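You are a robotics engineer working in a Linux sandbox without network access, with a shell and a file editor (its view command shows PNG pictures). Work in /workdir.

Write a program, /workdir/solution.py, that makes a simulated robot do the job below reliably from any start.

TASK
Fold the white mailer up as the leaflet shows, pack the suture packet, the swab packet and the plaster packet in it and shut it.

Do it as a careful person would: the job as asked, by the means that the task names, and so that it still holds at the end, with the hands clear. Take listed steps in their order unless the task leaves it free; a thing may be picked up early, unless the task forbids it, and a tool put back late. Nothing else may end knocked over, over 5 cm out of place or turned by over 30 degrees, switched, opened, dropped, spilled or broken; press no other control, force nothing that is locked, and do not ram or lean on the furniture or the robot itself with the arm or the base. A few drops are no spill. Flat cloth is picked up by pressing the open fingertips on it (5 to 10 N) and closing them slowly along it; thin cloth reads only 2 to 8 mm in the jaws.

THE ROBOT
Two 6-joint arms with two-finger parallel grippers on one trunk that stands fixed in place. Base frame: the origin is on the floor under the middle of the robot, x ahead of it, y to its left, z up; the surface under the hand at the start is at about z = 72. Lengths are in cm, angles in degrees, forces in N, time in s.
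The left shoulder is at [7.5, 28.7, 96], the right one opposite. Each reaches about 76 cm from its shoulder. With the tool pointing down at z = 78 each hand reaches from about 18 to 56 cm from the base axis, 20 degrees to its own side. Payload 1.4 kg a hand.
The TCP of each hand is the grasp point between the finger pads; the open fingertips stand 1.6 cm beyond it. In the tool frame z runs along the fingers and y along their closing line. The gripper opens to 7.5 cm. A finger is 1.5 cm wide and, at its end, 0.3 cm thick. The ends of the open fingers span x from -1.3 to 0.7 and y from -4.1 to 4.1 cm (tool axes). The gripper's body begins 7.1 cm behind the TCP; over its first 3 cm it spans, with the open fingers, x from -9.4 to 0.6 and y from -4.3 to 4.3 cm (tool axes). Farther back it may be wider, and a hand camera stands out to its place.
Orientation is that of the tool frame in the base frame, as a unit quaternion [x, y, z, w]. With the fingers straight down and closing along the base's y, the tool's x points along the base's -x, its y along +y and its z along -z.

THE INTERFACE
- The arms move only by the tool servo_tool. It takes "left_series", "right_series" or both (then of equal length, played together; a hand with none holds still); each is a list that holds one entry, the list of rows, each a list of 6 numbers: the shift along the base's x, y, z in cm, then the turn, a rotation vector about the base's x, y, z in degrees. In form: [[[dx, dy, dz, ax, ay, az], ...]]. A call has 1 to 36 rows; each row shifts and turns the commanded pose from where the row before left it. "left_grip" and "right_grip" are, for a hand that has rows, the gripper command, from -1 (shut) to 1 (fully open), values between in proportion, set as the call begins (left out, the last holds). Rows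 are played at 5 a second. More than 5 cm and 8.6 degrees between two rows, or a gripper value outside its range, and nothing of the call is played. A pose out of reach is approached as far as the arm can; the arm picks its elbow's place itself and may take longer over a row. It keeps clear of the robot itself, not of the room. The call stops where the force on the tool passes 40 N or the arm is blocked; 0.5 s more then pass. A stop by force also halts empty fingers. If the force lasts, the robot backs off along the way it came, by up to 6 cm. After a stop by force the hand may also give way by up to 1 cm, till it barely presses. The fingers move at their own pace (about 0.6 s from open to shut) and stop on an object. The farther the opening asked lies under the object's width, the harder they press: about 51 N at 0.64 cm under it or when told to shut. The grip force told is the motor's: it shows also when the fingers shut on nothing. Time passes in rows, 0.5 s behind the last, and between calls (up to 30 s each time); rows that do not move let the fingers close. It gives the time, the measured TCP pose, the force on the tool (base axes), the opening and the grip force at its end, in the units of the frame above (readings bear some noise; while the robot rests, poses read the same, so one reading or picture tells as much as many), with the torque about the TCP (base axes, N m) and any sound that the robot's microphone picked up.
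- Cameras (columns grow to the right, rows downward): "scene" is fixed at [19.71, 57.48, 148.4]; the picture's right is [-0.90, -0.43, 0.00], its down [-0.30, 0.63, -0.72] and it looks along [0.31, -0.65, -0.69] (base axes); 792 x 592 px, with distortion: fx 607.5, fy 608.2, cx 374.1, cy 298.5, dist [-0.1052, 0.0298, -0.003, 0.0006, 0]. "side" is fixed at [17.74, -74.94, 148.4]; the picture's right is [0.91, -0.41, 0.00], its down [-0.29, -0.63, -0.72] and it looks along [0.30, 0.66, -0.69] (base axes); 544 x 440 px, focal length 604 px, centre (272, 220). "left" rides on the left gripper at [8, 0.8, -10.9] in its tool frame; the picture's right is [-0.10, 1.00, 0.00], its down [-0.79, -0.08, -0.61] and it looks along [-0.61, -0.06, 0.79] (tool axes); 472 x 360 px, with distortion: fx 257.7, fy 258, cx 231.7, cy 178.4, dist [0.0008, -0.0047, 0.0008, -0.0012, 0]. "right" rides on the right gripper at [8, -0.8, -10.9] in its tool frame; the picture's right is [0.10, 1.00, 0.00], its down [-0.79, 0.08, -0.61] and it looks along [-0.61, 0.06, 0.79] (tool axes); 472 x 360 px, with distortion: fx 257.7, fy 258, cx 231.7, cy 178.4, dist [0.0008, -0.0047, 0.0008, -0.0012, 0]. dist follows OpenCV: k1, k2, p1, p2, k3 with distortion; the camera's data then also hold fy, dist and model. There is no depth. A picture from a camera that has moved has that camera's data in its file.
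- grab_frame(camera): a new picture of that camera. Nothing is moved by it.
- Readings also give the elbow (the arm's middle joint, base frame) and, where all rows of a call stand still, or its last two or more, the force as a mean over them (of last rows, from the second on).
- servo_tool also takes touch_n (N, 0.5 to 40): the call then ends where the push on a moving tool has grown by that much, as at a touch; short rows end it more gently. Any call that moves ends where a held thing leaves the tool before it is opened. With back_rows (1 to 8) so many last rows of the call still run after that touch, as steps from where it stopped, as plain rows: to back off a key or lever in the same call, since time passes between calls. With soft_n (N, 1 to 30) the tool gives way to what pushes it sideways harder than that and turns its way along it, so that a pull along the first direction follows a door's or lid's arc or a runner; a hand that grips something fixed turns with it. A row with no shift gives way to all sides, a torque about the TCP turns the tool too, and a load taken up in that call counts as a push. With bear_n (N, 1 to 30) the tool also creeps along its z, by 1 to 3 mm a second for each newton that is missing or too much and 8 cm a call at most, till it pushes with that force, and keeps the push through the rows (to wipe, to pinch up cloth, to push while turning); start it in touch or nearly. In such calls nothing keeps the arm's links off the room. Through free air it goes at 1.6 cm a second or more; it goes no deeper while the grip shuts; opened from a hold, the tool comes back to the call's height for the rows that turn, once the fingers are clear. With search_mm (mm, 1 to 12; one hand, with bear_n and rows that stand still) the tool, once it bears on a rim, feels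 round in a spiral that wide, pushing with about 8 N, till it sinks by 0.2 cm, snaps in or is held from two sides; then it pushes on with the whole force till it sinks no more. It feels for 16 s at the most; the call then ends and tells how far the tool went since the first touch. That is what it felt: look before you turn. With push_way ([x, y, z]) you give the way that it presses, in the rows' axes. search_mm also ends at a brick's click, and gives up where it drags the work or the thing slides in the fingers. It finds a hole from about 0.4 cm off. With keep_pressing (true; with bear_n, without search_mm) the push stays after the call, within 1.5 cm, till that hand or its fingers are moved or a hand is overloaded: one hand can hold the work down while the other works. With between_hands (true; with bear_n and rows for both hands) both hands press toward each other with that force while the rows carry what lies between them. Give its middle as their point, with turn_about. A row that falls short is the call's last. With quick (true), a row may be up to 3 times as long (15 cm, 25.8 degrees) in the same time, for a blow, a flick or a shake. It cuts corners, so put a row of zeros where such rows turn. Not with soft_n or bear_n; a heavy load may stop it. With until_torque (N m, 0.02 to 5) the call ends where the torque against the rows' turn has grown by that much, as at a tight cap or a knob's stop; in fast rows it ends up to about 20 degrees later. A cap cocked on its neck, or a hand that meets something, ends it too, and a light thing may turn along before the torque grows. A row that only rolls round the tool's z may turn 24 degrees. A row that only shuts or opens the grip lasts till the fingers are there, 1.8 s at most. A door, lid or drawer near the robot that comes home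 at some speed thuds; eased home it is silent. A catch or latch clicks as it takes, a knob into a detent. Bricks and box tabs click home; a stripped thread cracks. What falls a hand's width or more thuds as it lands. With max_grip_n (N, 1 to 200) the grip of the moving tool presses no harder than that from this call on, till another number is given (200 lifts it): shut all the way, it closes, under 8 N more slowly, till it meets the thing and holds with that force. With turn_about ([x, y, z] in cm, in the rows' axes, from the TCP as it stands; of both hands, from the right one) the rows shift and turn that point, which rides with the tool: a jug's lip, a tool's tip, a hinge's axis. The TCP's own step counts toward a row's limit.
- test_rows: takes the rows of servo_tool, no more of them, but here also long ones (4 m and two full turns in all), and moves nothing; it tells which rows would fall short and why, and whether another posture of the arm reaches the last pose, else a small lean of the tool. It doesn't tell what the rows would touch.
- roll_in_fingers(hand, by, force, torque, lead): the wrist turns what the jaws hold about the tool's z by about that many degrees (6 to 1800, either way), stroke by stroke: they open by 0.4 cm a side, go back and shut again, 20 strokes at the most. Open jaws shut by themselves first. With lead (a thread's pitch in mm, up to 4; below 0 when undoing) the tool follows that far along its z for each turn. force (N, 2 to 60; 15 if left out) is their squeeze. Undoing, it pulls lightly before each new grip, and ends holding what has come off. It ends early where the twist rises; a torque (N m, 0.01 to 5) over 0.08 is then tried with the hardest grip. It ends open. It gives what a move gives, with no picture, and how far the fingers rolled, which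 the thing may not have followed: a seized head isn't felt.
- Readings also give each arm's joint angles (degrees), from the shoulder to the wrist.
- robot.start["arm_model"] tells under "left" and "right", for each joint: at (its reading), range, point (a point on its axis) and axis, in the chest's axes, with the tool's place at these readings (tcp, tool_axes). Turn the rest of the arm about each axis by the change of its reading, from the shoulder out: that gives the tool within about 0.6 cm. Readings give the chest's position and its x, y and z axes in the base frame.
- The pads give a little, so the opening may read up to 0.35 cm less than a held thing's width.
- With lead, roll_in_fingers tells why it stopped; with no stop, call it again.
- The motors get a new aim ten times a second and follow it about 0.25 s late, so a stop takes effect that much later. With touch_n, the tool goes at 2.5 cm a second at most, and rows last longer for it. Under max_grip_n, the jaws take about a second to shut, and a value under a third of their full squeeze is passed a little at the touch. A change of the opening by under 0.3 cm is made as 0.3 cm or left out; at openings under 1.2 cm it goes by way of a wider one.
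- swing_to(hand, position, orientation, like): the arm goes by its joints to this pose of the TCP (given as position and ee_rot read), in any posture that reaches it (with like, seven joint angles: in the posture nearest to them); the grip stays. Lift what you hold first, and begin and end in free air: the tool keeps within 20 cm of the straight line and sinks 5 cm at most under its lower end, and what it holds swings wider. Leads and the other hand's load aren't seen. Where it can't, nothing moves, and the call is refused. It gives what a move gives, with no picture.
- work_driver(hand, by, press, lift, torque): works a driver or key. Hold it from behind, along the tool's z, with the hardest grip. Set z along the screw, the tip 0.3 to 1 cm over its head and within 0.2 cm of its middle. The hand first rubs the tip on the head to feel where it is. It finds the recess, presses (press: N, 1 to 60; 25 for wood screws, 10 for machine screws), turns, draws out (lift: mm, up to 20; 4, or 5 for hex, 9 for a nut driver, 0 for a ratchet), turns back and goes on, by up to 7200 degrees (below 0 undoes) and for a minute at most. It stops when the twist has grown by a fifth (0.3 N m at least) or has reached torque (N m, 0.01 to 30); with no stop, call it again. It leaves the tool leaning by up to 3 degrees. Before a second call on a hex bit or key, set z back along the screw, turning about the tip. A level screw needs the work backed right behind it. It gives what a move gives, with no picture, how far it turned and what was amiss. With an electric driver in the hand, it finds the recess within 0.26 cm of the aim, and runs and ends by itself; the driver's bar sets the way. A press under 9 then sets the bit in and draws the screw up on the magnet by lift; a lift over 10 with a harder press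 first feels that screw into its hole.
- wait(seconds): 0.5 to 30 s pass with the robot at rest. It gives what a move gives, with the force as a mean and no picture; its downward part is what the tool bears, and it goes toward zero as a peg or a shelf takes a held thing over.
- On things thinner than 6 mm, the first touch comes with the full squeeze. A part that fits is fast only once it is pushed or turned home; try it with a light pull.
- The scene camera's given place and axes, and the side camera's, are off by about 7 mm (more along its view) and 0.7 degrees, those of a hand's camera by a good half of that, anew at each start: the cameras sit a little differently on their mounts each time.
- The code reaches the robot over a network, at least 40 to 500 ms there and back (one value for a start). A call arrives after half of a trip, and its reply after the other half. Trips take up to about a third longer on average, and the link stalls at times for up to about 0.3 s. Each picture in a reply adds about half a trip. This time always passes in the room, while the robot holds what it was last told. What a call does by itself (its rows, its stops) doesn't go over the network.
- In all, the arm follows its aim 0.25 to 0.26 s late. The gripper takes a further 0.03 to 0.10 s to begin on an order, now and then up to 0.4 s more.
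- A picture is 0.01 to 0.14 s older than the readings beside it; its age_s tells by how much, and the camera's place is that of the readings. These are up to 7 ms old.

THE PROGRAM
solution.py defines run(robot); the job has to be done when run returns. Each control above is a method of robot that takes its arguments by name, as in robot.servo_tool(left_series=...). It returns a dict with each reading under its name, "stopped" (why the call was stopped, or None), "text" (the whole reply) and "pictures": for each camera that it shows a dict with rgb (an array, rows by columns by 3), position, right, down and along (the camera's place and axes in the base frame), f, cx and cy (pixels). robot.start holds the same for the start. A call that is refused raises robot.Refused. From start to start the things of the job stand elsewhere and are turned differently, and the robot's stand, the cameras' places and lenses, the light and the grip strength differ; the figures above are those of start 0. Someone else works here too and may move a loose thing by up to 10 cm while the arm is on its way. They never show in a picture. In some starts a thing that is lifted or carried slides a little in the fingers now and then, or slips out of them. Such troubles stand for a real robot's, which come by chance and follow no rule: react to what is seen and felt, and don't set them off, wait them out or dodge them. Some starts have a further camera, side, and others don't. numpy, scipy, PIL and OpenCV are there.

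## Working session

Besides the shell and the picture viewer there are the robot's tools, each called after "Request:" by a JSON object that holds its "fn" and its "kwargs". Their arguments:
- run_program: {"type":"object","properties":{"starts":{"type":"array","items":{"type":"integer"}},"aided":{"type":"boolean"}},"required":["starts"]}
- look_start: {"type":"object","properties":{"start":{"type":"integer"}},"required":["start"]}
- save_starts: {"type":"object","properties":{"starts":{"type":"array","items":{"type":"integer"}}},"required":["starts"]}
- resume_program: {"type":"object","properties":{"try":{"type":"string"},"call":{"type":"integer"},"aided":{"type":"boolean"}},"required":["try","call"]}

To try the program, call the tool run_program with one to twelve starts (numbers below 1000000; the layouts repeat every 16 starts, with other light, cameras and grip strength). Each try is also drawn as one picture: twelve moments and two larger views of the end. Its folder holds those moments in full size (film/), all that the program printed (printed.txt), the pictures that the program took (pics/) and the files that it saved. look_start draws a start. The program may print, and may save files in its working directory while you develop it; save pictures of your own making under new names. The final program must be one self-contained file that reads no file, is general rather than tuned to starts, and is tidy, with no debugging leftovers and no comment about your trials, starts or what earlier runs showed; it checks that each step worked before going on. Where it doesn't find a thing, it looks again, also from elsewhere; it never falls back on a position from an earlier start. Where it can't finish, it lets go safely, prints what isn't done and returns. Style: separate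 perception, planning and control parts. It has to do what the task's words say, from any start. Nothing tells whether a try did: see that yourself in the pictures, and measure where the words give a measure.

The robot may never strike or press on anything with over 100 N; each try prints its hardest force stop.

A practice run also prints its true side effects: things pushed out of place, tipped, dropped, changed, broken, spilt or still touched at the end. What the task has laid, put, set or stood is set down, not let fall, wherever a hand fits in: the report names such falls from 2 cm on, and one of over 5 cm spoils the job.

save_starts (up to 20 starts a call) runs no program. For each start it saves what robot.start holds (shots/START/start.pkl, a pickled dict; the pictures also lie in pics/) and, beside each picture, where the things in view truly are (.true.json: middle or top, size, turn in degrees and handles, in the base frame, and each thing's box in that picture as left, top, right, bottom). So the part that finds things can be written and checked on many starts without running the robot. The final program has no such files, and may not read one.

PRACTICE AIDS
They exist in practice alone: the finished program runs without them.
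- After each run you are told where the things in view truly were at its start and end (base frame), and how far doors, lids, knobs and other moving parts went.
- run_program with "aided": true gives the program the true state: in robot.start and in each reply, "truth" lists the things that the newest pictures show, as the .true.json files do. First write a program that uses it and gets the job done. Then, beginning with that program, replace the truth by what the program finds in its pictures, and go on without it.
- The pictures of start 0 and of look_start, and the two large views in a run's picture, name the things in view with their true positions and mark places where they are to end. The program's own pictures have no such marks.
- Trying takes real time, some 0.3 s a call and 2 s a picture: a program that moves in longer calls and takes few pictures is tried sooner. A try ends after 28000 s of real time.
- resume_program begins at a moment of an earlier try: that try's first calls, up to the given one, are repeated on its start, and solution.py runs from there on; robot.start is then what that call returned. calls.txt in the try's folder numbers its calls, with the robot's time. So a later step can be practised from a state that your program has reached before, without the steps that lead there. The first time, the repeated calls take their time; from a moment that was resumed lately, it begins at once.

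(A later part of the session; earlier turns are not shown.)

```bash
cd /workdir; cat src/40_plan* src/50_ctl*
```

```text
# ======================================================================================
# Planning: waypoints in the mailer's frame
# ======================================================================================

OPEN = 7.5
DOWN = np.array([0, 0, -1.0])
TIP = np.array([-0.3, 0, 1.6])      # the end of the shut fingers in the tool frame
PADS = np.array([-0.5, 0, 0.8])     # where they hold a packet
MIDDLE = np.array([5, 0, CARD])     # of the flat blank
SLOW, STEADY, FAST = 0.4, 1.0, 3.0  # cm a row


@dataclass
class Waypoint:
    side: int
    point: np.ndarray
    turn: np.ndarray
    push: np.ndarray    # the force that the hand is to exert there
    at: np.ndarray      # the point of the hand that is meant, in the tool frame
    pace: float


def raised(goal, height):
    return replace(goal, point=goal.point + [0, 0, height])


def backed(goal, distance):
    """The waypoint moved back along the fingers."""
    return replace(goal, point=goal.point - distance * goal.turn[:, 2])


def posture(camera, pitch=0.0, roll=0.0):
    """Tool axes of a hand that points down, with its camera toward the azimuth `camera`.

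    It leans toward its camera by `pitch`, and toward the azimuth camera + 90 by `roll`.
    """
    return about_z(camera) @ rotation([-roll, 0, 0]) @ rotation([0, pitch, 0]) @ np.diag([1.0, -1, -1])


def lowest(turn):
    """The point of the shut fingers' end that meets a level surface first."""
    return TIP + [np.clip(-3 * turn[2, 0], -0.5, 0.5), 0, 0]


def fingertip(turn, which, opening):
    """The same for one open finger's pad: +1 is the one toward which a positive roll leans."""
    return lowest(turn) + [0, -which * opening / 2, 0]


class Place:
    """Makes waypoints for one hand in the mailer's frame, mirrored so that v runs to the hand's side."""

    def __init__(self, mailer, side):
        self.mailer, self.side, self.origin = mailer, side, mailer.origin
        self.mirror = np.diag([1.0, side, 1.0])
        self.axes = about_z(mailer.yaw) @ self.mirror

    def __call__(self, point, turn, pace=STEADY, push=(0, 0, 0), at=TIP):
        return Waypoint(self.side, self.origin + self.axes @ point, self.axes @ turn @ self.mirror,
                        self.axes @ push, self.mirror @ at, pace)

    def local(self, point):
        return self.axes.T @ (point - self.origin)

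    def behind(self, name, spot, gap, folds):
        """The point `gap` off a panel's outer face, at a spot of the flat blank, if it were folded so."""
        turn, shift = self.mailer.with_folds(folds).panel_frames()[name]
        return self.local(turn @ self.mirror @ [*spot, -gap] + shift)

    def sweep(self, name, keys, pace=STEADY):
        """Waypoints behind a panel as it folds, through keys (fold, u, v, gap, posture)."""
        way = []
        for (*first, first_turn), (*last, last_turn) in zip(keys, keys[1:]):
            for share in steps(0, 1, 8 / max(abs(last[0] - first[0]), 8))[bool(way):]:
                fold, u, v, gap = first + share * (np.array(last) - first)
                turn = rotation(share * rotvec_of(last_turn @ first_turn.T)) @ first_turn
                point = self.behind(name, (u, v), gap, {name: fold})
                way.append(self(np.maximum(point, [-np.inf, -np.inf, 1.2]), turn, pace))
        return way


def parked(side):
    return Place(Mailer(0, 0, 0), side)((30, 33, 24), posture(170), FAST)


def standby(at):
    """Clear of the mailer however it is folded, with the hand's camera on it."""
    if at.mailer.folds[part(at.side, "outer wall")] > 70:
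        return at((0, 23, 21), posture(100, 33), FAST)
    return at((-3, 21, 18), posture(100, 20), FAST)


def table_looks(side):
    """Poses from which a hand's camera sees its half of the table."""
    at = Place(Mailer(0, 0, 0), side)
    return [at((40, 39, 22), posture(185)), at((29, 22, 24), posture(200, -8)), parked(side)]


def facing_robot(mailer, most=0):
    """The mailer as if it were turned about its middle to within so many degrees of straight."""
    yaw = np.clip(wrapped(mailer.yaw), -most, most)
    return mailer.moved_to(*(mailer.origin + (about_z(mailer.yaw) - about_z(yaw)) @ MIDDLE)[:2], yaw)


def calibration_looks(blank, side):
    """Poses over the blank that differ in all joints."""
    x, y, _ = facing_robot(blank).pose
    at = Place(Mailer(np.clip(x, 37, 43), np.clip(y, -10, 10), 0), side)
    return [at((0, 14, 10), posture(180, 10)), at((0, 12, 10), posture(180, 10, 35)),
            at((-6, 8, 10), posture(90, 25, -30)), at((-4, 8, 10), posture(150, 25, -25)),
            at((10, 13, 11), posture(180, 10, -50)), at((6, 10, 10), posture(90, 30, 35)), at((0, 16, 10), posture(90, 35))]


def route(mailer, goal):
    """The mailer's poses as it is slid to a goal (x, y, yaw): its middle goes straight, and a big turn comes last."""
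    turn = wrapped(goal[2] - mailer.yaw)
    first, last = (np.r_[pose[:2], 0] + about_z(pose[2]) @ MIDDLE for pose in (mailer.pose, goal))
    early = np.clip(turn, -25, 25)
    keys = [(first + share * (last - first), share * early) for share in steps(0, 1, 0.1)]
    keys += [(last, turned) for turned in steps(early, turn, 8)[1:]]
    return [mailer.moved_to(*(middle - about_z(mailer.yaw + turned) @ MIDDLE)[:2], mailer.yaw + turned)
            for middle, turned in keys]


def needed_room(mailer, goal):
    """The cells that the mailer passes on its way to the work place, and those that the work there takes."""
    work = np.array([(x, side * y) for x, y in ((22, 29), (50, 29), (65, 19)) for side in SIDES])
    return cells_under([work, *(panel for passing in route(mailer, goal) for panel in passing.corners())], 1.5)


def packet_grasp(arm, side, packet):
    """The waypoint at which a hand takes a packet across its width, and its pitch; None if it is out of reach."""
    yaws = wrapped(packet.yaw - 90 - 60 * side, 180) + 60 * side + np.array([0, 180 * side])
    for pitch, roll in ((13, 0), (25, 0), (0, 0), (13, 8), (13, -8), (25, 8), (25, -8), (-15, 0)):
        for yaw in yaws:
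            goal = Place(Mailer(packet.x, packet.y, yaw), side)((0, 0.5, packet.level + 1.2), posture(90, pitch, roll), at=PADS)
            if all(arm.reaches(pose.point, pose.turn, PADS) for pose in (goal, raised(goal, 5), backed(goal, 9))):
                return goal, pitch
    return None


def moved_along(goal, packet, moved):
    """The waypoint that lies to the moved packet as the given one does to the packet."""
    turn = about_z(wrapped(moved.yaw - packet.yaw, 180))
    return replace(goal, point=[moved.x, moved.y, 0] + turn @ (goal.point - [packet.x, packet.y, 0]), turn=turn @ goal.turn)


def packet_spot(arm, side, packet, taken, bare):
    """The packet laid lengthwise ahead on the nearest spot that is free and in a hand's easy reach."""
    clear, plain = (cv2.blur(np.float32(cells), [2 * int(size / 2 / CELL + margin) + 1 for size in (packet.width, packet.length)])
                    for cells, margin in ((~taken, 3), (bare, 6)))
    reach = np.hypot(MAP_X - arm.points[0, 0], MAP_Y - arm.points[0, 1])
    cost = np.hypot(MAP_X - packet.x, MAP_Y - packet.y) + 6 * np.maximum(np.abs(MAP_Y) - 35, 0) + 200 * (1 - plain)
    cost[(clear < 0.999) | (reach > 51) | (reach < 26) | (side * MAP_Y < 0)] = np.inf
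    if not np.isfinite(cost.min()):
        raise Trouble(f"there is no free spot for the {packet.name}")
    return replace(packet, x=MAP_X.flat[cost.argmin()], y=MAP_Y.flat[cost.argmin()], yaw=0.0)


EDGES_DOWN = posture(270, -50)      # the fingers' slanting edges lie level
EDGE = np.array([-2.4, 0, -0.3])    # a point of these edges


def on_ears(at, walls, share=1.0):
    """Waypoint and opening of fingers that lie on a side's ears, a share of the way to these folds of the walls."""
    folds, ears = at.mailer.folds, [part(at.side, "front ear"), part(at.side, "back ear")]
    reach = np.interp(folds["front wall"] + folds["back wall"], (120, 150), (3.8, 3.1))
    then = {name: folds[name] + share * (fold - folds[name])
            for name, fold in zip(["front wall", "back wall", *ears], [*walls, 88, 88])}
    front, back = (at.behind(ear, (way * (12.93 - 0.585 * reach), 9 + reach), -CARD / 2, then)
                   for ear, way in zip(ears, (-1, 1)))
    span = back - front
    turn = rotation([0, -np.degrees(np.arctan2(span[2], span[0])), 0]) @ EDGES_DOWN
    return at((front + back) / 2, turn, SLOW, at=EDGE), np.linalg.norm(span) - 1.2


def there_and_back(way):
    return way, [replace(goal, pace=max(goal.pace, 1.2)) for goal in way[-2::-1]]


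# The ways of shut fingers that get behind a flap and push it so far over that it springs back to square.

def front_wall_way(at):
    upright, turn = posture(90, 25), posture(90, 25, 20)
    u = -HALF_DEPTH - HEIGHT * cosd(at.mailer.folds["front wall"]) - 1.7
    over = at.sweep("front wall", [(90, -10.3, 0, 0.3, turn), (120, -10.3, 0, 0.3, turn), (152, -10.6, 0, 0.1, upright)])
    return there_and_back([at((u, 14, 13), upright), at((u, 0, 10), upright, FAST), at((u, 0, 2.5), upright),
                           at((min(u + 3, -7.5), 0, 3), turn), *over, replace(over[-1], push=12 * DOWN)])


def back_wall_way(at):
    now, low, high = at.mailer.folds["back wall"], posture(180, 25, -50), posture(180, 10, -45)
    up = at.sweep("back wall", [(now, 23.3, 16, 2.5, low), (now, 23.3, 6.3, 2.5, low), (now + 10, 23.3, 6.3, 1.2, low),
                                (max(now + 15, 90), 23.3, 6.3, 0.6, high)])
    over = at.sweep("back wall", [(95, 23.3, 6.3, 0.6, high), (122, 21, 6.3, 0.4, posture(140, 0, -30)),
                                  (128, 15, 4, 0.4, posture(100, 15, -15)), (132, 10.8, 2, 0.3, posture(90, 20, -10)),
                                  (152, 10.8, 2, 0.1, posture(90, 20))])
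    away = at.sweep("back wall", [(75, 23.3, 6.3, 1, high), (75, 23.3, 17, 1, high)], 1.5)
    return [at((10, 21, 16), low), *up, *over, replace(over[-1], push=12 * DOWN)], [*over[::-1], *away]


def front_ear_way(at):
    name, first = part(at.side, "front ear"), posture(90, 40, 20)
    now = at.mailer.folds[name]
    way = at.sweep(name, [(now, -7.4, 13.2, 2, first), (now + 10, -7.4, 13.2, 0.4, first),
                          (max(now + 15, 90), -7.4, 12.9, 0.5, posture(90, 45, 5)),
                          (156, -7.4, 12.8, 0.2, posture(90, 35, -5))], 0.8)
    return there_and_back([raised(way[0], 9), *way])


def back_ear_way(at):
    name, first = part(at.side, "back ear"), posture(180, 10, -55)
    now = at.mailer.folds[name]
    start = at.sweep(name, [(now, 7.8, 17, 2, first), (now, 7.8, 12.3, 2, first), (now + 10, 7.8, 12.3, 0.6, first),
                            (max(now + 15, 60), 7.8, 12.3, 0.6, posture(180, 20, -52))], 0.8)
    over = at.sweep(name, [(65, 7.8, 12.3, 0.6, posture(180, 20, -52)), (90, 7.8, 12.3, 0.5, posture(180, 28, -50)),
                           (125, 7.8, 12.3, 0.6, posture(180, 42, -40)), (154, 7.8, 12.3, 0.5, posture(180, 44, -25))], 0.8)
    return [at((2, 21, 12), first), *start, *over], [*there_and_back(over)[1], at((1, 18, 8), first, 2)]


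def wing_way(at):
    name, first = part(at.side, "lid wing"), posture(180, 10, -55)
    now = at.mailer.folds[name]
    way = at.sweep(name, [(now, 16.6, 17, 2, first), (now, 16.6, 12.6, 2, first), (now + 10, 16.6, 12.6, 0.6, first),
                          (max(now + 15, 90), 16.6, 12.6, 0.5, posture(180, 28, -55)),
                          (145, 16.6, 12.6, 0.5, posture(180, 42, -48)), (178, 16.6, 12.4, 0.2, posture(180, 45, -45))], 0.8)
    there, back = there_and_back([at((2, 21, 14), first), *way])
    return [*there, replace(there[-1], push=at.axes @ [4, 0, 0])], back
# ======================================================================================
# Control
# ======================================================================================

class Hand:
    """Turns waypoints into poses to command, feeding friction, sag and the wanted push forward."""

    def __init__(self, start, side):
        self.side, self.name = side, SIDE_NAME[side]
        self.arm = Arm(start, side)
        self.read(start)
        self.forget_plan()

    def read(self, reply):
        self.joints = np.array(reply[f"{self.name}_joint angles"])[JOINTS]
        self.read_pose = (np.array(reply[f"{self.name}_position"]),
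                          Rotation.from_quat(reply[f"{self.name}_ee_rot"]).as_matrix())
        self.opening = reply[f"{self.name}_opening"]
        self.squeeze = reply[f"{self.name}_grasp_force"]
        self.force = np.array(reply[f"{self.name}_wrist_force"])

    def forget_plan(self):
        """Starts afresh from the readings."""
        self.planned, self.moving, self.push, self.load = self.joints, np.zeros(6), np.zeros(3), np.zeros(6)
        self.command = self.read_pose

    def pose(self):
        return self.arm.true_pose(self.joints - FLEX * self.load, self.moving)

    def point(self, at=TIP):
        tcp, turn = self.pose()
        return tcp + turn @ at

    def command_for(self, q, at=TIP, push=np.zeros(3)):
        self.moving = np.clip(self.moving + 4 * (q - self.planned) / FRICTION_LAG, -1, 1)
        self.planned, self.push = q, push
        tcp, tool = self.arm.pose(q)
        self.load = self.arm.torques(q, tcp + tool @ at, push)
        aim = (q + (FRICTION_LAG + BACKLASH) * self.moving - SAG * self.arm.weight_torques(q)
               + (np.degrees(1 / STIFFNESS) + FLEX) * self.load)
        return self.arm.pose(np.clip(aim, self.arm.limits[0] + 0.5, self.arm.limits[1] - 0.5))

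    def joints_for(self, point, turn, at, *seeds):
        for near in seeds or [self.planned]:
            q = self.arm.readings_for(point, turn, near, at)
            if q is not None:
                return q
        self.forget_plan()
        raise Trouble(f"the {self.name} hand can't reach {np.round(point)}")

    def commands_through(self, waypoints):
        commands = []
        for goal in waypoints:
            tcp, turn = self.arm.true_pose(self.planned, 0)
            point, push = tcp + turn @ goal.at, self.push
            twist = rotvec_of(goal.turn @ turn.T)
            count = int(max(np.linalg.norm(goal.point - point) / goal.pace,
                            np.linalg.norm(twist) / min(7.5, 4 * goal.pace),
                            np.linalg.norm(goal.push - push) / 6)) + 1
            for share in np.arange(1, count + 1) / count:
                q = self.joints_for(point + share * (goal.point - point), rotation(twist * share) @ turn, goal.at)
                commands.append(self.command_for(q, goal.at, push + share * (goal.push - push)))
        return commands

    def commands_by_joints(self, goal):
        """The way to a waypoint along a straight line in the joints' angles."""
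        first, last = self.planned, self.joints_for(goal.point, goal.turn, goal.at, self.planned, self.arm.home)
        count = int((np.abs(last - first) / [4, 4, 5, 6, 6, 8]).max()) + 1
        way = [self.arm.clear_of_trunk(first + share * (last - first)) for share in np.arange(1, count) / count]
        return [self.command_for(q) for q in [*way, last]]

    def step_to(self, command):
        step = np.r_[command[0] - self.command[0], rotvec_of(command[1] @ self.command[1].T)]
        self.command = command
        return step

    def trim(self, gain=0.6):
        """In free air: makes up for the distance between the planned pose and the one read."""
        wanted, wanted_turn = self.arm.pose(self.planned + BACKLASH * self.moving)
        position, turn = self.arm.pose(self.joints)
        self.command = (self.command[0] + gain * (position - wanted),
                        rotation(gain * rotvec_of(turn @ wanted_turn.T)) @ self.command[1])


class Crew:
    """The two hands and the cameras."""

    def __init__(self, robot):
        self.robot = robot
        self.hands = {side: Hand(robot.start, side) for side in (LEFT, RIGHT)}
        self.fixed_cameras = [name for name in ("scene", "side") if name in robot.start["pictures"]]
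        self.fixed_poses = {}       # of these cameras, as measured
        self.clicks = 0

    def take(self, reply):
        """Notes a reply. Tells the row in which a call ended because something slipped from the fingers."""
        for hand in self.hands.values():
            hand.read(reply)
        self.clicks += str(reply.get("heard")).count("click")
        stopped = reply["stopped"] or ""
        slipped = re.search(r"row (\d+).*left the tool", stopped)
        if not slipped and (stopped or any("out of reach" in key for key in reply)):
            for hand in self.hands.values():
                hand.forget_plan()
            raise Trouble(stopped or "a hand fell short of its pose")
        return int(slipped[1]) if slipped else None

    def play(self, commands, openings=None, rest=1, **options):
        """Plays commands ({side: poses}) together, with the grippers set to `openings` ({side: cm})."""
        openings = openings or {}
        hands = [self.hands[side] for side in {*commands, *openings}]
        own = [commands.get(hand.side) or [hand.command] for hand in hands]
        queue = [[poses[min(index, len(poses) - 1)] for poses in own] for index in range(max(map(len, own)) + rest)]
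        for side, opening in openings.items():
            options[f"{SIDE_NAME[side]}_grip"] = float(np.clip(2 * opening / OPEN - 1, -1, 1))
        while queue:
            rows, taken = [], []
            while queue and len(rows) < 30:
                step = np.array([hand.step_to(pose) for hand, pose in zip(hands, queue[0])])
                parts = int((np.linalg.norm(step.reshape(-1, 2, 3), axis=2) / [4.9, 8.5]).max()) + 1
                rows += [step / parts] * parts
                taken += [None] * (parts - 1) + [queue.pop(0)]
            series = {f"{hand.name}_series": [np.array(rows)[:, index].tolist()] for index, hand in enumerate(hands)}
            try:
                reply = self.robot.servo_tool(**series, **options)
            except self.robot.Refused as refusal:
                raise Trouble(str(refusal)) from refusal
            slipped_in = self.take(reply)
            if slipped_in:
                queue[:0] = filter(None, taken[slipped_in - 1:])
                resting = {side: [hand.command] for side, hand in self.hands.items() if hand not in hands}
                for hand in self.hands.values():    # a stop takes both hands' commands back to where they are
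                    hand.command = hand.read_pose
                if resting:
                    self.play(resting, rest=0)

    def follow(self, *waypoints, openings=None, **options):
        """Leads each hand through its own waypoints, both at once."""
        sides = {goal.side for goal in waypoints}
        self.play({side: self.hands[side].commands_through([goal for goal in waypoints if goal.side == side])
                   for side in sides}, openings, **options)

    def approach(self, *waypoints, **options):
        """Follows waypoints through free air and trims what is left over at the last."""
        self.follow(*waypoints, **options)
        for side in {goal.side for goal in waypoints}:
            self.hands[side].trim()

    def swing(self, *waypoints, openings=None):
        """Takes each hand through its waypoints by the joints, in free air."""
        commands = {}
        for goal in waypoints:
            commands.setdefault(goal.side, []).extend(self.hands[goal.side].commands_by_joints(goal))
        self.play(commands, openings, rest=2)
        for side in commands:
            self.hands[side].trim(0.4)

    def grip(self, side, opening, force=200, rest=4):
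        self.play({}, {side: opening}, rest=rest, max_grip_n=force)
        return self.hands[side].opening

    def wait(self, seconds):
        self.take(self.robot.wait(seconds=seconds))

    def look(self, camera):
        """A view from a fixed camera (by name) or from a hand's (by side)."""
        name = SIDE_NAME.get(camera, camera)
        view = View(self.robot.grab_frame(camera=name)["pictures"][name])
        if camera in self.hands:
            hand = self.hands[camera]
            view.read_pose, view.joints, view.moving = hand.read_pose, hand.joints, hand.moving
            view.hide(hand_shapes(hand.opening) @ hand.read_pose[1].T + hand.read_pose[0])
            view.position, view.axes = hand.arm.true_camera(view)
        elif camera in self.fixed_poses:
            view.position, view.axes = self.fixed_poses[camera]
        return view
```

```bash
cd /workdir; cat src/60_moves*
```

```text
# ======================================================================================
# Control: the moves of the hands on the mailer and the packets
# ======================================================================================

SIDE_WALL_U = -1.5      # where the fingers work on a side wall, clear of the standing lid


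class Moves:
    def __init__(self, robot):
        self.crew = Crew(robot)
        self.mailer, self.pins = None, {}

    def place(self, side):
        return Place(self.mailer, side)

    def pinch_fold(self, side, crease, camera, way, length, now, tilt=48, pitch=(0, 0), most_inset=2.0, bite=19):
        """Straddles a flap, one finger on the card inside its crease and one behind its edge, and rolls it up."""
        crew, at, hand = self.crew, self.place(side), self.crew.hands[side]
        inward = way * about_z(camera)[:, 1]
        inset = np.clip(OPEN - 0.45 - length * cosd(now) - CARD * sind(now), 0, most_inset)
        root, flat = np.array([*crease, CARD]) + inset * inward, now < 5

        def pressing(share, opening, force=24, pace=STEADY, dip=0):
            turn = posture(camera, np.interp(share, (0, 1), pitch), way * (share * tilt - dip))
            return at(root, turn, pace, force * DOWN, fingertip(turn, way, opening))

        first = pressing(0, OPEN, 0, SLOW, dip=4 if flat else -1)
        crew.swing(raised(first, 8), openings={side: OPEN})
        crew.approach(raised(first, 1.5))
        crew.follow(first, replace(first, push=24 * DOWN))
        root[:2] = at.local(hand.point(first.at))[:2]
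        crew.follow(pressing(0, OPEN - 0.6, pace=0.1, dip=4 if flat else -1), openings={side: 0}, max_grip_n=bite if flat else 9, rest=3)
        if now < 20:
            crew.follow(pressing(0.5, hand.opening - 0.3), pressing(1, hand.opening - 0.8, 16))
        else:
            for share in (0.17, 0.33, 0.5, 0.67, 0.83, 1, 1, 1, 1, 1):
                narrower = max(hand.opening - 0.9, 0)
                crew.follow(pressing(share, max(hand.opening - 0.5, 0), 24 - 8 * share), openings={side: narrower}, max_grip_n=12)
        for share, force in ((0.9, 5), (0.7, 2), (0.4, 0)):
            wider = min(hand.opening + 2, OPEN)
            crew.follow(pressing(share, wider, force, 2), openings={side: wider}, max_grip_n=200)
            root += 0.3 * inward
        crew.follow(raised(pressing(0.2, OPEN, 0), 1.5), raised(pressing(0.1, OPEN, 0, 2), 9), openings={side: OPEN})
        self.stand_by(side)

    def stand_by(self, *sides):
        mailer = facing_robot(self.mailer, 8)
        self.crew.swing(*(standby(Place(mailer, side)) for side in sides), openings=dict.fromkeys(sides, OPEN))

    def pin(self, side, point, turn, force=20, opening=0):
        """Holds the mailer down with the fingertips."""
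        crew, at = self.crew, self.place(side)
        goal = at(point, turn, SLOW, at=lowest(turn))
        crew.swing(raised(goal, 12), openings={side: opening})
        crew.approach(replace(raised(goal, 1.5), pace=STEADY))
        crew.follow(goal, replace(goal, push=force * DOWN))
        self.pins[side] = point, turn, goal.at, force

    def unpin(self, side):
        _, turn, corner, _ = self.pins.pop(side)
        at = self.place(side)
        goal = at(at.local(self.crew.hands[side].point(corner)), turn, SLOW, at=corner)
        self.crew.follow(goal, raised(goal, 1.5), replace(raised(goal, 12), pace=FAST))
        self.stand_by(side)

    @contextmanager
    def pinned(self, side, *how):
        self.pin(side, *how)
        yield
        self.unpin(side)

    def push_along(self, there, back):
        side = there[0].side
        self.crew.swing(there[0], openings={side: 0})
        self.crew.follow(*there, rest=4)
        self.crew.follow(*back)
        self.stand_by(side)

    def drag(self, side, poses):
        """Presses the fingertips on the middle of the flat blank and slides it through these poses."""
        turn = posture(145 + side * (poses[-1].yaw - poses[0].yaw) / 2)
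        self.pin(side, MIDDLE, turn, 10, OPEN)
        way = [Place(pose, side)(MIDDLE, turn, 0.8, at=lowest(turn)) for pose in poses]
        for before, goal in zip(way, way[1:]):
            step = goal.point - before.point
            goal.push = 9 * DOWN + 3 * step / (np.linalg.norm(step) + 0.05)
        self.mailer = poses[-1].moved_to(poses[-1].x, poses[-1].y, wrapped(poses[-1].yaw))
        self.crew.follow(*way[1:], replace(way[-1], push=3 * DOWN))
        self.unpin(side)

    def look_from(self, *poses):
        """The views of the hands' cameras from these poses."""
        views = []
        for goal in poses:
            self.crew.swing(goal, openings={goal.side: OPEN})
            views.append(self.crew.look(goal.side))
        return views

    def hold_ears(self, side, force=10):
        """Presses the edges of the open fingers on both ears. Gives a move that draws the walls to some folds by them."""
        crew, at, hand = self.crew, self.place(side), self.crew.hands[side]
        first, opening = on_ears(at, (90, 90), 0)
        crew.swing(at((-4, 19, 16), posture(180, 10, -30)), at((-2, 14, 11), EDGES_DOWN), openings={side: opening})
        crew.approach(replace(raised(first, 1.2), pace=STEADY))
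        crew.follow(first, replace(first, push=0.7 * force * DOWN))
        higher = np.clip(hand.point(EDGE)[2] - first.point[2], -0.5, 0.5)

        def draw(walls, share=1.0):
            goal, width = on_ears(at, walls, share)
            crew.follow(replace(raised(goal, higher), push=force * DOWN), openings={side: width}, max_grip_n=15)

        return draw

    def let_go_of_ears(self, side):
        at, hand = self.place(side), self.crew.hands[side]
        goal = at(at.local(hand.point(EDGE)), EDGES_DOWN, SLOW, at=EDGE)
        self.crew.follow(goal, replace(raised(goal, 3), pace=STEADY), at((-2, 14, 11), EDGES_DOWN, 2))
        self.crew.swing(at((-4, 19, 16), posture(180, 10, -30)))
        self.stand_by(side)

    def lift_side_wall(self, side):
        """Takes the inner wall by its faces and lifts it, which raises the outer wall."""
        crew, at = self.crew, self.place(side)
        outer, top, inner = (part(side, name) for name in ("outer wall", "wall top", "inner wall"))
        now, bent = self.mailer.folds[outer], self.mailer.bend(side)

        def at_wall(rise, bend, lever, gap=0.0, opening=0.0, pace=STEADY):
            turn = posture(180, 28, max(rise + bend, 35) - 90)
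            point = at.behind(inner, (SIDE_WALL_U, 16.3 + lever), gap, {outer: rise, top: 0, inner: bend})
            return at(np.maximum(point, [-np.inf, -np.inf, 0.7]), turn, pace, at=fingertip(turn, -1, opening))

        bend = max(bent, 35 - now)
        first = at_wall(now, bent, 8.5, 1.5, 3.2)
        crew.swing(raised(first, 6), openings={side: 3.2})
        crew.approach(raised(first, 1.5))
        crew.follow(first, at_wall(now, bent, 5.2, 1.2, 3.2), at_wall(now, bend, 4.5, 0, 3.2), at_wall(now, bend, 2.5, 0, 3.2))
        crew.follow(at_wall(now + 12, bend, 2.5, opening=0.3), openings={side: 0}, max_grip_n=12, rest=3)
        if crew.hands[side].opening < 0.1:
            raise Trouble("the inner wall is not between the fingers")
        most = np.clip(105 - bent, 50, 72)
        crew.follow(*(at_wall(rise, np.interp(rise, (15, most), (bend, max(bent, 20))), 2.5, opening=0.3)
                      for rise in steps(min(now + 20, most), most, 10)))
        crew.follow(at_wall(40, max(bent, 15), 3.5, 0.5, 4), openings={side: 4}, max_grip_n=200)
        crew.follow(at_wall(40, max(bent, 15), 9, 1.5, 4, 2))
        self.stand_by(side)

    def astride(self, side, v, z, force=0):
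        """Waypoint of fingers on both sides of a side wall."""
        return self.place(side)((SIDE_WALL_U, v, z), posture(180, 28), 0.7, force * DOWN)

    def roll_side_wall(self, side):
        """Pushes the outer wall upright, rolls the inner wall over the ears and presses the narrow top flat.

        The upper finger works close to the top, so that the top's own crease gives and not only the inner wall's.
        """
        crew, at, outer = self.crew, self.place(side), part(side, "outer wall")
        now, leaning, opening = self.mailer.folds[outer], posture(180, 28, -58), 3.2

        def on_outer_wall(v, z, lean, inward=0, down=0, pace=0.5):
            turn = posture(180, 28, -lean)
            return at((SIDE_WALL_U, v, z), turn, pace, (0, -inward, -down), fingertip(turn, -1, opening))

        name, v, finger = (outer, 14.5, -1) if self.mailer.bend(side) > 80 else (part(side, "inner wall"), 18.5, 1)
        up = [at(at.behind(name, (SIDE_WALL_U, v), 0.1, {outer: rise}), leaning, at=fingertip(leaning, finger, opening))
              for rise in steps(now, max(now, 80), 15)]
        outside = replace(up[0], point=up[0].point + at.axes @ [0, 2.5, 0.5], pace=2)
        crew.swing(backed(outside, 5), openings={side: opening})
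        crew.approach(outside)
        on_ridge = on_outer_wall(9.6, 3.6, 58, 0, 12)
        crew.follow(*up, on_outer_wall(9.4, 5.2, 58, 2), rest=2, max_grip_n=200)
        crew.follow(on_outer_wall(9.6, 4.5, 58, 0, 6), on_ridge)
        _, v, z = at.local(crew.hands[side].point(on_ridge.at))
        crew.follow(on_outer_wall(v, z - 0.4, 58, 1, 30), rest=2)
        crew.follow(on_outer_wall(9.5, 3.4, 55, 0, 6, 2), on_outer_wall(9.6, 3, 25, 0, 2, STEADY))

    def seat_side_wall(self, side):
        """Squeezes the two layers of a side wall together and presses them down, so that the tabs click home."""
        crew, hand, clicks = self.crew, self.crew.hands[side], self.crew.clicks
        crew.follow(self.astride(side, 8.2, 1.3))
        crew.follow(self.astride(side, 8.7, 1.3), openings={side: 2}, max_grip_n=30)
        for _ in range(4):
            crew.follow(self.astride(side, 9, 1.4), openings={side: 0}, max_grip_n=45, rest=4)
            if hand.opening < 1.15:
                break
            crew.follow(self.astride(side, 9, 1.4, 10), self.astride(side, 9, 1.7))
        for squeeze, force in ((10, 24), (12, 26)):
            if crew.clicks < clicks + 2:
                crew.grip(side, 0, squeeze, rest=2)
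                crew.follow(self.astride(side, 9, 1.2, force), rest=2)
                crew.follow(self.astride(side, 9, 1.4))
        for opening, v in ((3.5, 8.7), (5.5, 8.5), (OPEN, 8.5)):
            crew.follow(self.astride(side, v, 2.8), openings={side: opening}, max_grip_n=200)
        crew.follow(self.astride(side, 8.5, 7), self.astride(side, 9, 11), replace(self.astride(side, 14, 14), pace=FAST))

    def slide(self, side, poses):
        """Takes the standing front wall between the fingers and slides the mailer through these poses."""
        crew, at = self.crew, self.place(side)
        point = at.behind("front wall", (-9.6, 3), -CARD / 2, {})
        turn = posture(90, 15, 90 - self.mailer.folds["front wall"])
        crew.swing(at(point + [0, 3, 9], turn), openings={side: 5})
        crew.approach(at(point + [0, 0, 4], turn, 2), at(point, turn))
        crew.grip(side, 0, 25)
        self.mailer = poses[-1]
        crew.follow(*(Place(pose, side)(point, turn) for pose in poses[::2]), self.place(side)(point, turn))
        crew.grip(side, 5, rest=2)
        crew.follow(self.place(side)(point + [0, 0, 4], turn), self.place(side)(point + [0, 3, 9], turn, FAST))
        self.stand_by(side)

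    def check_hold(self, side, packet):
        if abs(self.crew.hands[side].opening - packet.width) > 0.8:
            raise Trouble(f"the {packet.name} is not in the fingers")

    def take_packet(self, packet, grasp):
        crew = self.crew
        crew.approach(replace(backed(grasp, 3), pace=2))
        crew.follow(grasp)
        crew.grip(grasp.side, 0, 10)
        self.check_hold(grasp.side, packet)
        crew.follow(raised(grasp, 4))
        self.check_hold(grasp.side, packet)

    def set_down(self, packet, goal):
        crew = self.crew
        crew.approach(replace(raised(goal, 4), pace=2))
        self.check_hold(goal.side, packet)
        crew.follow(goal)
        crew.grip(goal.side, OPEN, 10, rest=2)
        crew.follow(raised(goal, 3), replace(backed(goal, 9), pace=2))

    def rake(self, side, packet):
        """Draws a packet that is too far off toward the hand's shoulder."""
        x, y, _ = [packet.x, packet.y, 0] - self.crew.hands[side].arm.points[0]
        at, turn = Place(Mailer(packet.x, packet.y, np.degrees(np.arctan2(y, x))), side), posture(180, 44)
        far = max(at.local(corner)[0] for corner in packet.corners())
        behind, near = at((far + 2, 0, 0.8), turn), at((far - 9, 0, 0.8), turn)
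        self.crew.swing(backed(raised(behind, 4), 8), raised(behind, 4), openings={side: 3})
        self.crew.follow(behind, near, raised(near, 8))
        x, y, _ = at((-9, 0, 0), turn).point
        return replace(packet, x=x, y=y)

    def put_in(self, side, packet, pitch):
        """Lays the packet that a hand holds into the box, at its level."""
        crew, at, turn = self.crew, self.place(side), posture(90, max(pitch, -5), 17)
        above = at((-1, 0.5, 11), turn, 2, at=PADS)
        crew.swing(at((-3, 27, 11), turn, at=PADS))
        self.check_hold(side, packet)
        crew.approach(above)
        self.check_hold(side, packet)
        crew.follow(at((1.2, 0.5, 1.9 + packet.level), turn, at=PADS))
        crew.grip(side, packet.width + 0.8, 10, rest=2)
        crew.follow(replace(above, pace=STEADY))

    def look_inside(self, side):
        crew, at, turn = self.crew, self.place(side), posture(90, 13, 15)
        crew.follow(at((-1.5, 0.5, 12), turn, 2, at=PADS), openings={side: 5.5}, max_grip_n=200)
        view = crew.look(side)
        crew.follow(at((-3, 16, 14), turn, FAST, at=PADS))
        return view

    def on_tuck_flap(self, side, fold, lid=None, gap=0.0, push=(0, 0, 0), pace=STEADY):
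        """Waypoint of fingers that hold the tuck flap from above, if it and the lid were folded so."""
        at, folds = self.place(side), self.mailer.folds
        lid = folds["lid"] if lid is None else lid
        point = at.behind("tuck flap", (23.3 + gap, 2), -CARD / 2, {"tuck flap": fold, "lid": lid})
        return at(point, posture(90, 15, folds["back wall"] + lid + fold - 90), pace, push)

    def hold_lid(self, side):
        crew, now = self.crew, self.mailer.folds["tuck flap"]
        above = self.on_tuck_flap(side, now, gap=6.5)
        crew.swing(self.place(side)((0, 16, 26), posture(90, 15)), above, openings={side: 5})
        crew.approach(above)
        crew.follow(self.on_tuck_flap(side, now))
        crew.grip(side, 0, 40)
        if crew.hands[side].opening < 0.1:
            raise Trouble("the tuck flap is not between the fingers")
        crew.follow(self.on_tuck_flap(side, now, push=8 * DOWN))

    def let_go_of_lid(self, side, fold, lid=None):
        crew = self.crew
        crew.follow(self.on_tuck_flap(side, fold, lid))
        crew.grip(side, 4, rest=2)
        crew.follow(self.on_tuck_flap(side, fold, lid, 8.5, pace=2))
        crew.swing(self.place(side)((-3, 16, 24), posture(90, 15)))
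        self.stand_by(side)

    def bend_tuck_flap(self, side):
        """With the tuck flap in the fingers: folds it, then eases the lid's stiff crease by leaning the lid forward."""
        now, lid = self.mailer.folds["tuck flap"], self.mailer.folds["lid"]
        self.crew.follow(*(self.on_tuck_flap(side, fold, np.interp(fold, (40, 120), (lid, -28)), push=np.interp(fold, (30, 60), (8, 2)) * DOWN)
                           for fold in [*steps(now, 120, 10), 90, 65]))
        self.crew.follow(*(self.on_tuck_flap(side, 58 - 0.6 * fold, max(fold, lid), push=(-onward, 0, -4))
                           for fold, onward in ((0, 0), (10, 3), (20, 3), (30, 2), (38, 1))))
        self.let_go_of_lid(side, 56, max(16, lid))

    def pin_side_wall(self, side, force=16):
        """Holds the box down with one fingertip on top of a side wall; the other one finds the wall's outer face."""
        crew, at, turn = self.crew, self.place(side), posture(180, 28, -50)
        goal = at((1, 8.85, HEIGHT + CARD), turn, SLOW, at=fingertip(turn, 1, 1.2))
        crew.swing(replace(goal, point=goal.point + at.axes @ [0, 6, 5]), openings={side: 1.2})
        crew.approach(replace(goal, point=goal.point + at.axes @ [0, 1.2, 0.5], pace=STEADY))
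        crew.follow(goal, replace(goal, push=(at.axes @ [0, -1, -force])))

    def let_go_of_side_wall(self, side):
        at, hand = self.place(side), self.crew.hands[side]
        goal = Waypoint(side, hand.point(), hand.pose()[1], np.zeros(3), TIP, SLOW)
        self.crew.follow(goal, *(replace(goal, point=goal.point + at.axes @ shift, pace=pace)
                                 for shift, pace in (([0, 0.8, 0.1], SLOW), ([0, 2.5, 0.6], STEADY), ([0, 7, 5], FAST))),
                         openings={side: 2})
        self.stand_by(side)

    def shut_lid(self, side, v=-1.5, radius=9.55):
        """One finger keeps the tuck flap bent just enough to pass the front wall while the other brings the lid down."""
        crew, at, hand = self.crew, self.place(side), self.crew.hands[side]
        back = self.mailer.folds["back wall"] - 90
        now, bent = back + self.mailer.folds["lid"], self.mailer.folds["tuck flap"]
        hinge = at.behind("lid", (11.72, v), -CARD / 2, {})

        def polar(which):
            u, _, z = at.local(hand.point(fingertip(hand.pose()[1], which, hand.opening) * [1, side, 1])) - hinge
            return np.hypot(u, z), np.degrees(np.arctan2(-u, z))

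        def pressing(lid, lean, opening, gap=0.0, force=3):
            turn = posture(90, 15, lean)
            point = at.behind("lid", (17.5, v), gap, {"lid": lid - back})
            return at(point, turn, 0.6, force * DOWN, fingertip(turn, -1, opening))

        turn, widest = posture(90, 15), 5.8
        over = [at(at.behind("tuck flap", (26.4, v), 0, {"tuck flap": fold, "lid": now - back + 0.15 * (fold - bent)}),
                   turn, 0.6, rotation([0, -30, 0]) @ [0, 0, -2], fingertip(turn, 1, widest)) for fold in steps(bent, 108, 12)]
        first = replace(over[0], push=np.zeros(3))
        crew.swing(replace(first, point=first.point + at.axes @ [0, 12, 2.5]), openings={side: widest})
        crew.approach(replace(raised(first, 2), pace=2))
        crew.follow(first, *over[1:])
        inward, onward = 2.3, 1.5
        for angles in ((52, 60, 68, 75, 81, 85, 85), (75, 70, 70, 81, 85, 85)):
            for angle in angles:
                turn, about_hinge = posture(90, 15, np.clip(angle - 66, 0, 14)), rotation([0, -angle, 0])
                opening = max(hand.opening - 0.4, 4.4)
                crew.follow(at(hinge + about_hinge @ [0, 0, radius], turn, 0.7, about_hinge @ [-onward, 0, -inward],
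                               fingertip(turn, 1, opening)), openings={side: opening})
                distance, reached = polar(1)
                inward = np.clip(inward + 1.2 * (distance - radius) - 0.15, -1, 4.5)
                onward = np.clip(onward + 0.3 * (angle - reached), 0, 7)
            if polar(-1)[1] > 61:
                break
            radius, inward, onward = radius - 0.5, inward + 0.5, 1.5
        else:
            raise Trouble("the lid does not come down")
        crew.follow(pressing(71, 14, 5.4, force=6), openings={side: 5.4})
        crew.follow(pressing(74, 3, 6, force=6), pressing(78, 0, 7, force=6), openings={side: 7})
        self.let_go_of_side_wall(-side)
        crew.follow(pressing(90, 0, 7), pressing(90, 0, 7, force=12), rest=3)
        crew.follow(pressing(90, 0, 7), pressing(90, 0, 7, 2, 0), replace(pressing(90, 0, 7, 10, 0), pace=2))
        self.stand_by(side)

    def back_off(self):
        """Lets go of whatever the hands hold or press, and takes them up and out of the way."""
        self.pins.clear()
        for side, hand in self.crew.hands.items():
            hand.forget_plan()
            here = Waypoint(side, hand.point(), hand.pose()[1], np.zeros(3), TIP, STEADY)
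            clear = backed(here, 4)
            clear = replace(raised(clear, max(TABLE_Z + 14 - clear.point[2], 0)), pace=2)
            opening = min(hand.opening + 2.5, OPEN)
            for goal in (here, backed(here, 4), clear):
                with suppress(Trouble):
                    self.crew.follow(goal, openings={side: opening}, max_grip_n=200)
        for side in sorted(SIDES, key=lambda side: -side * self.crew.hands[side].point()[1]):
            with suppress(Trouble):
                self.stand_by(side)
```

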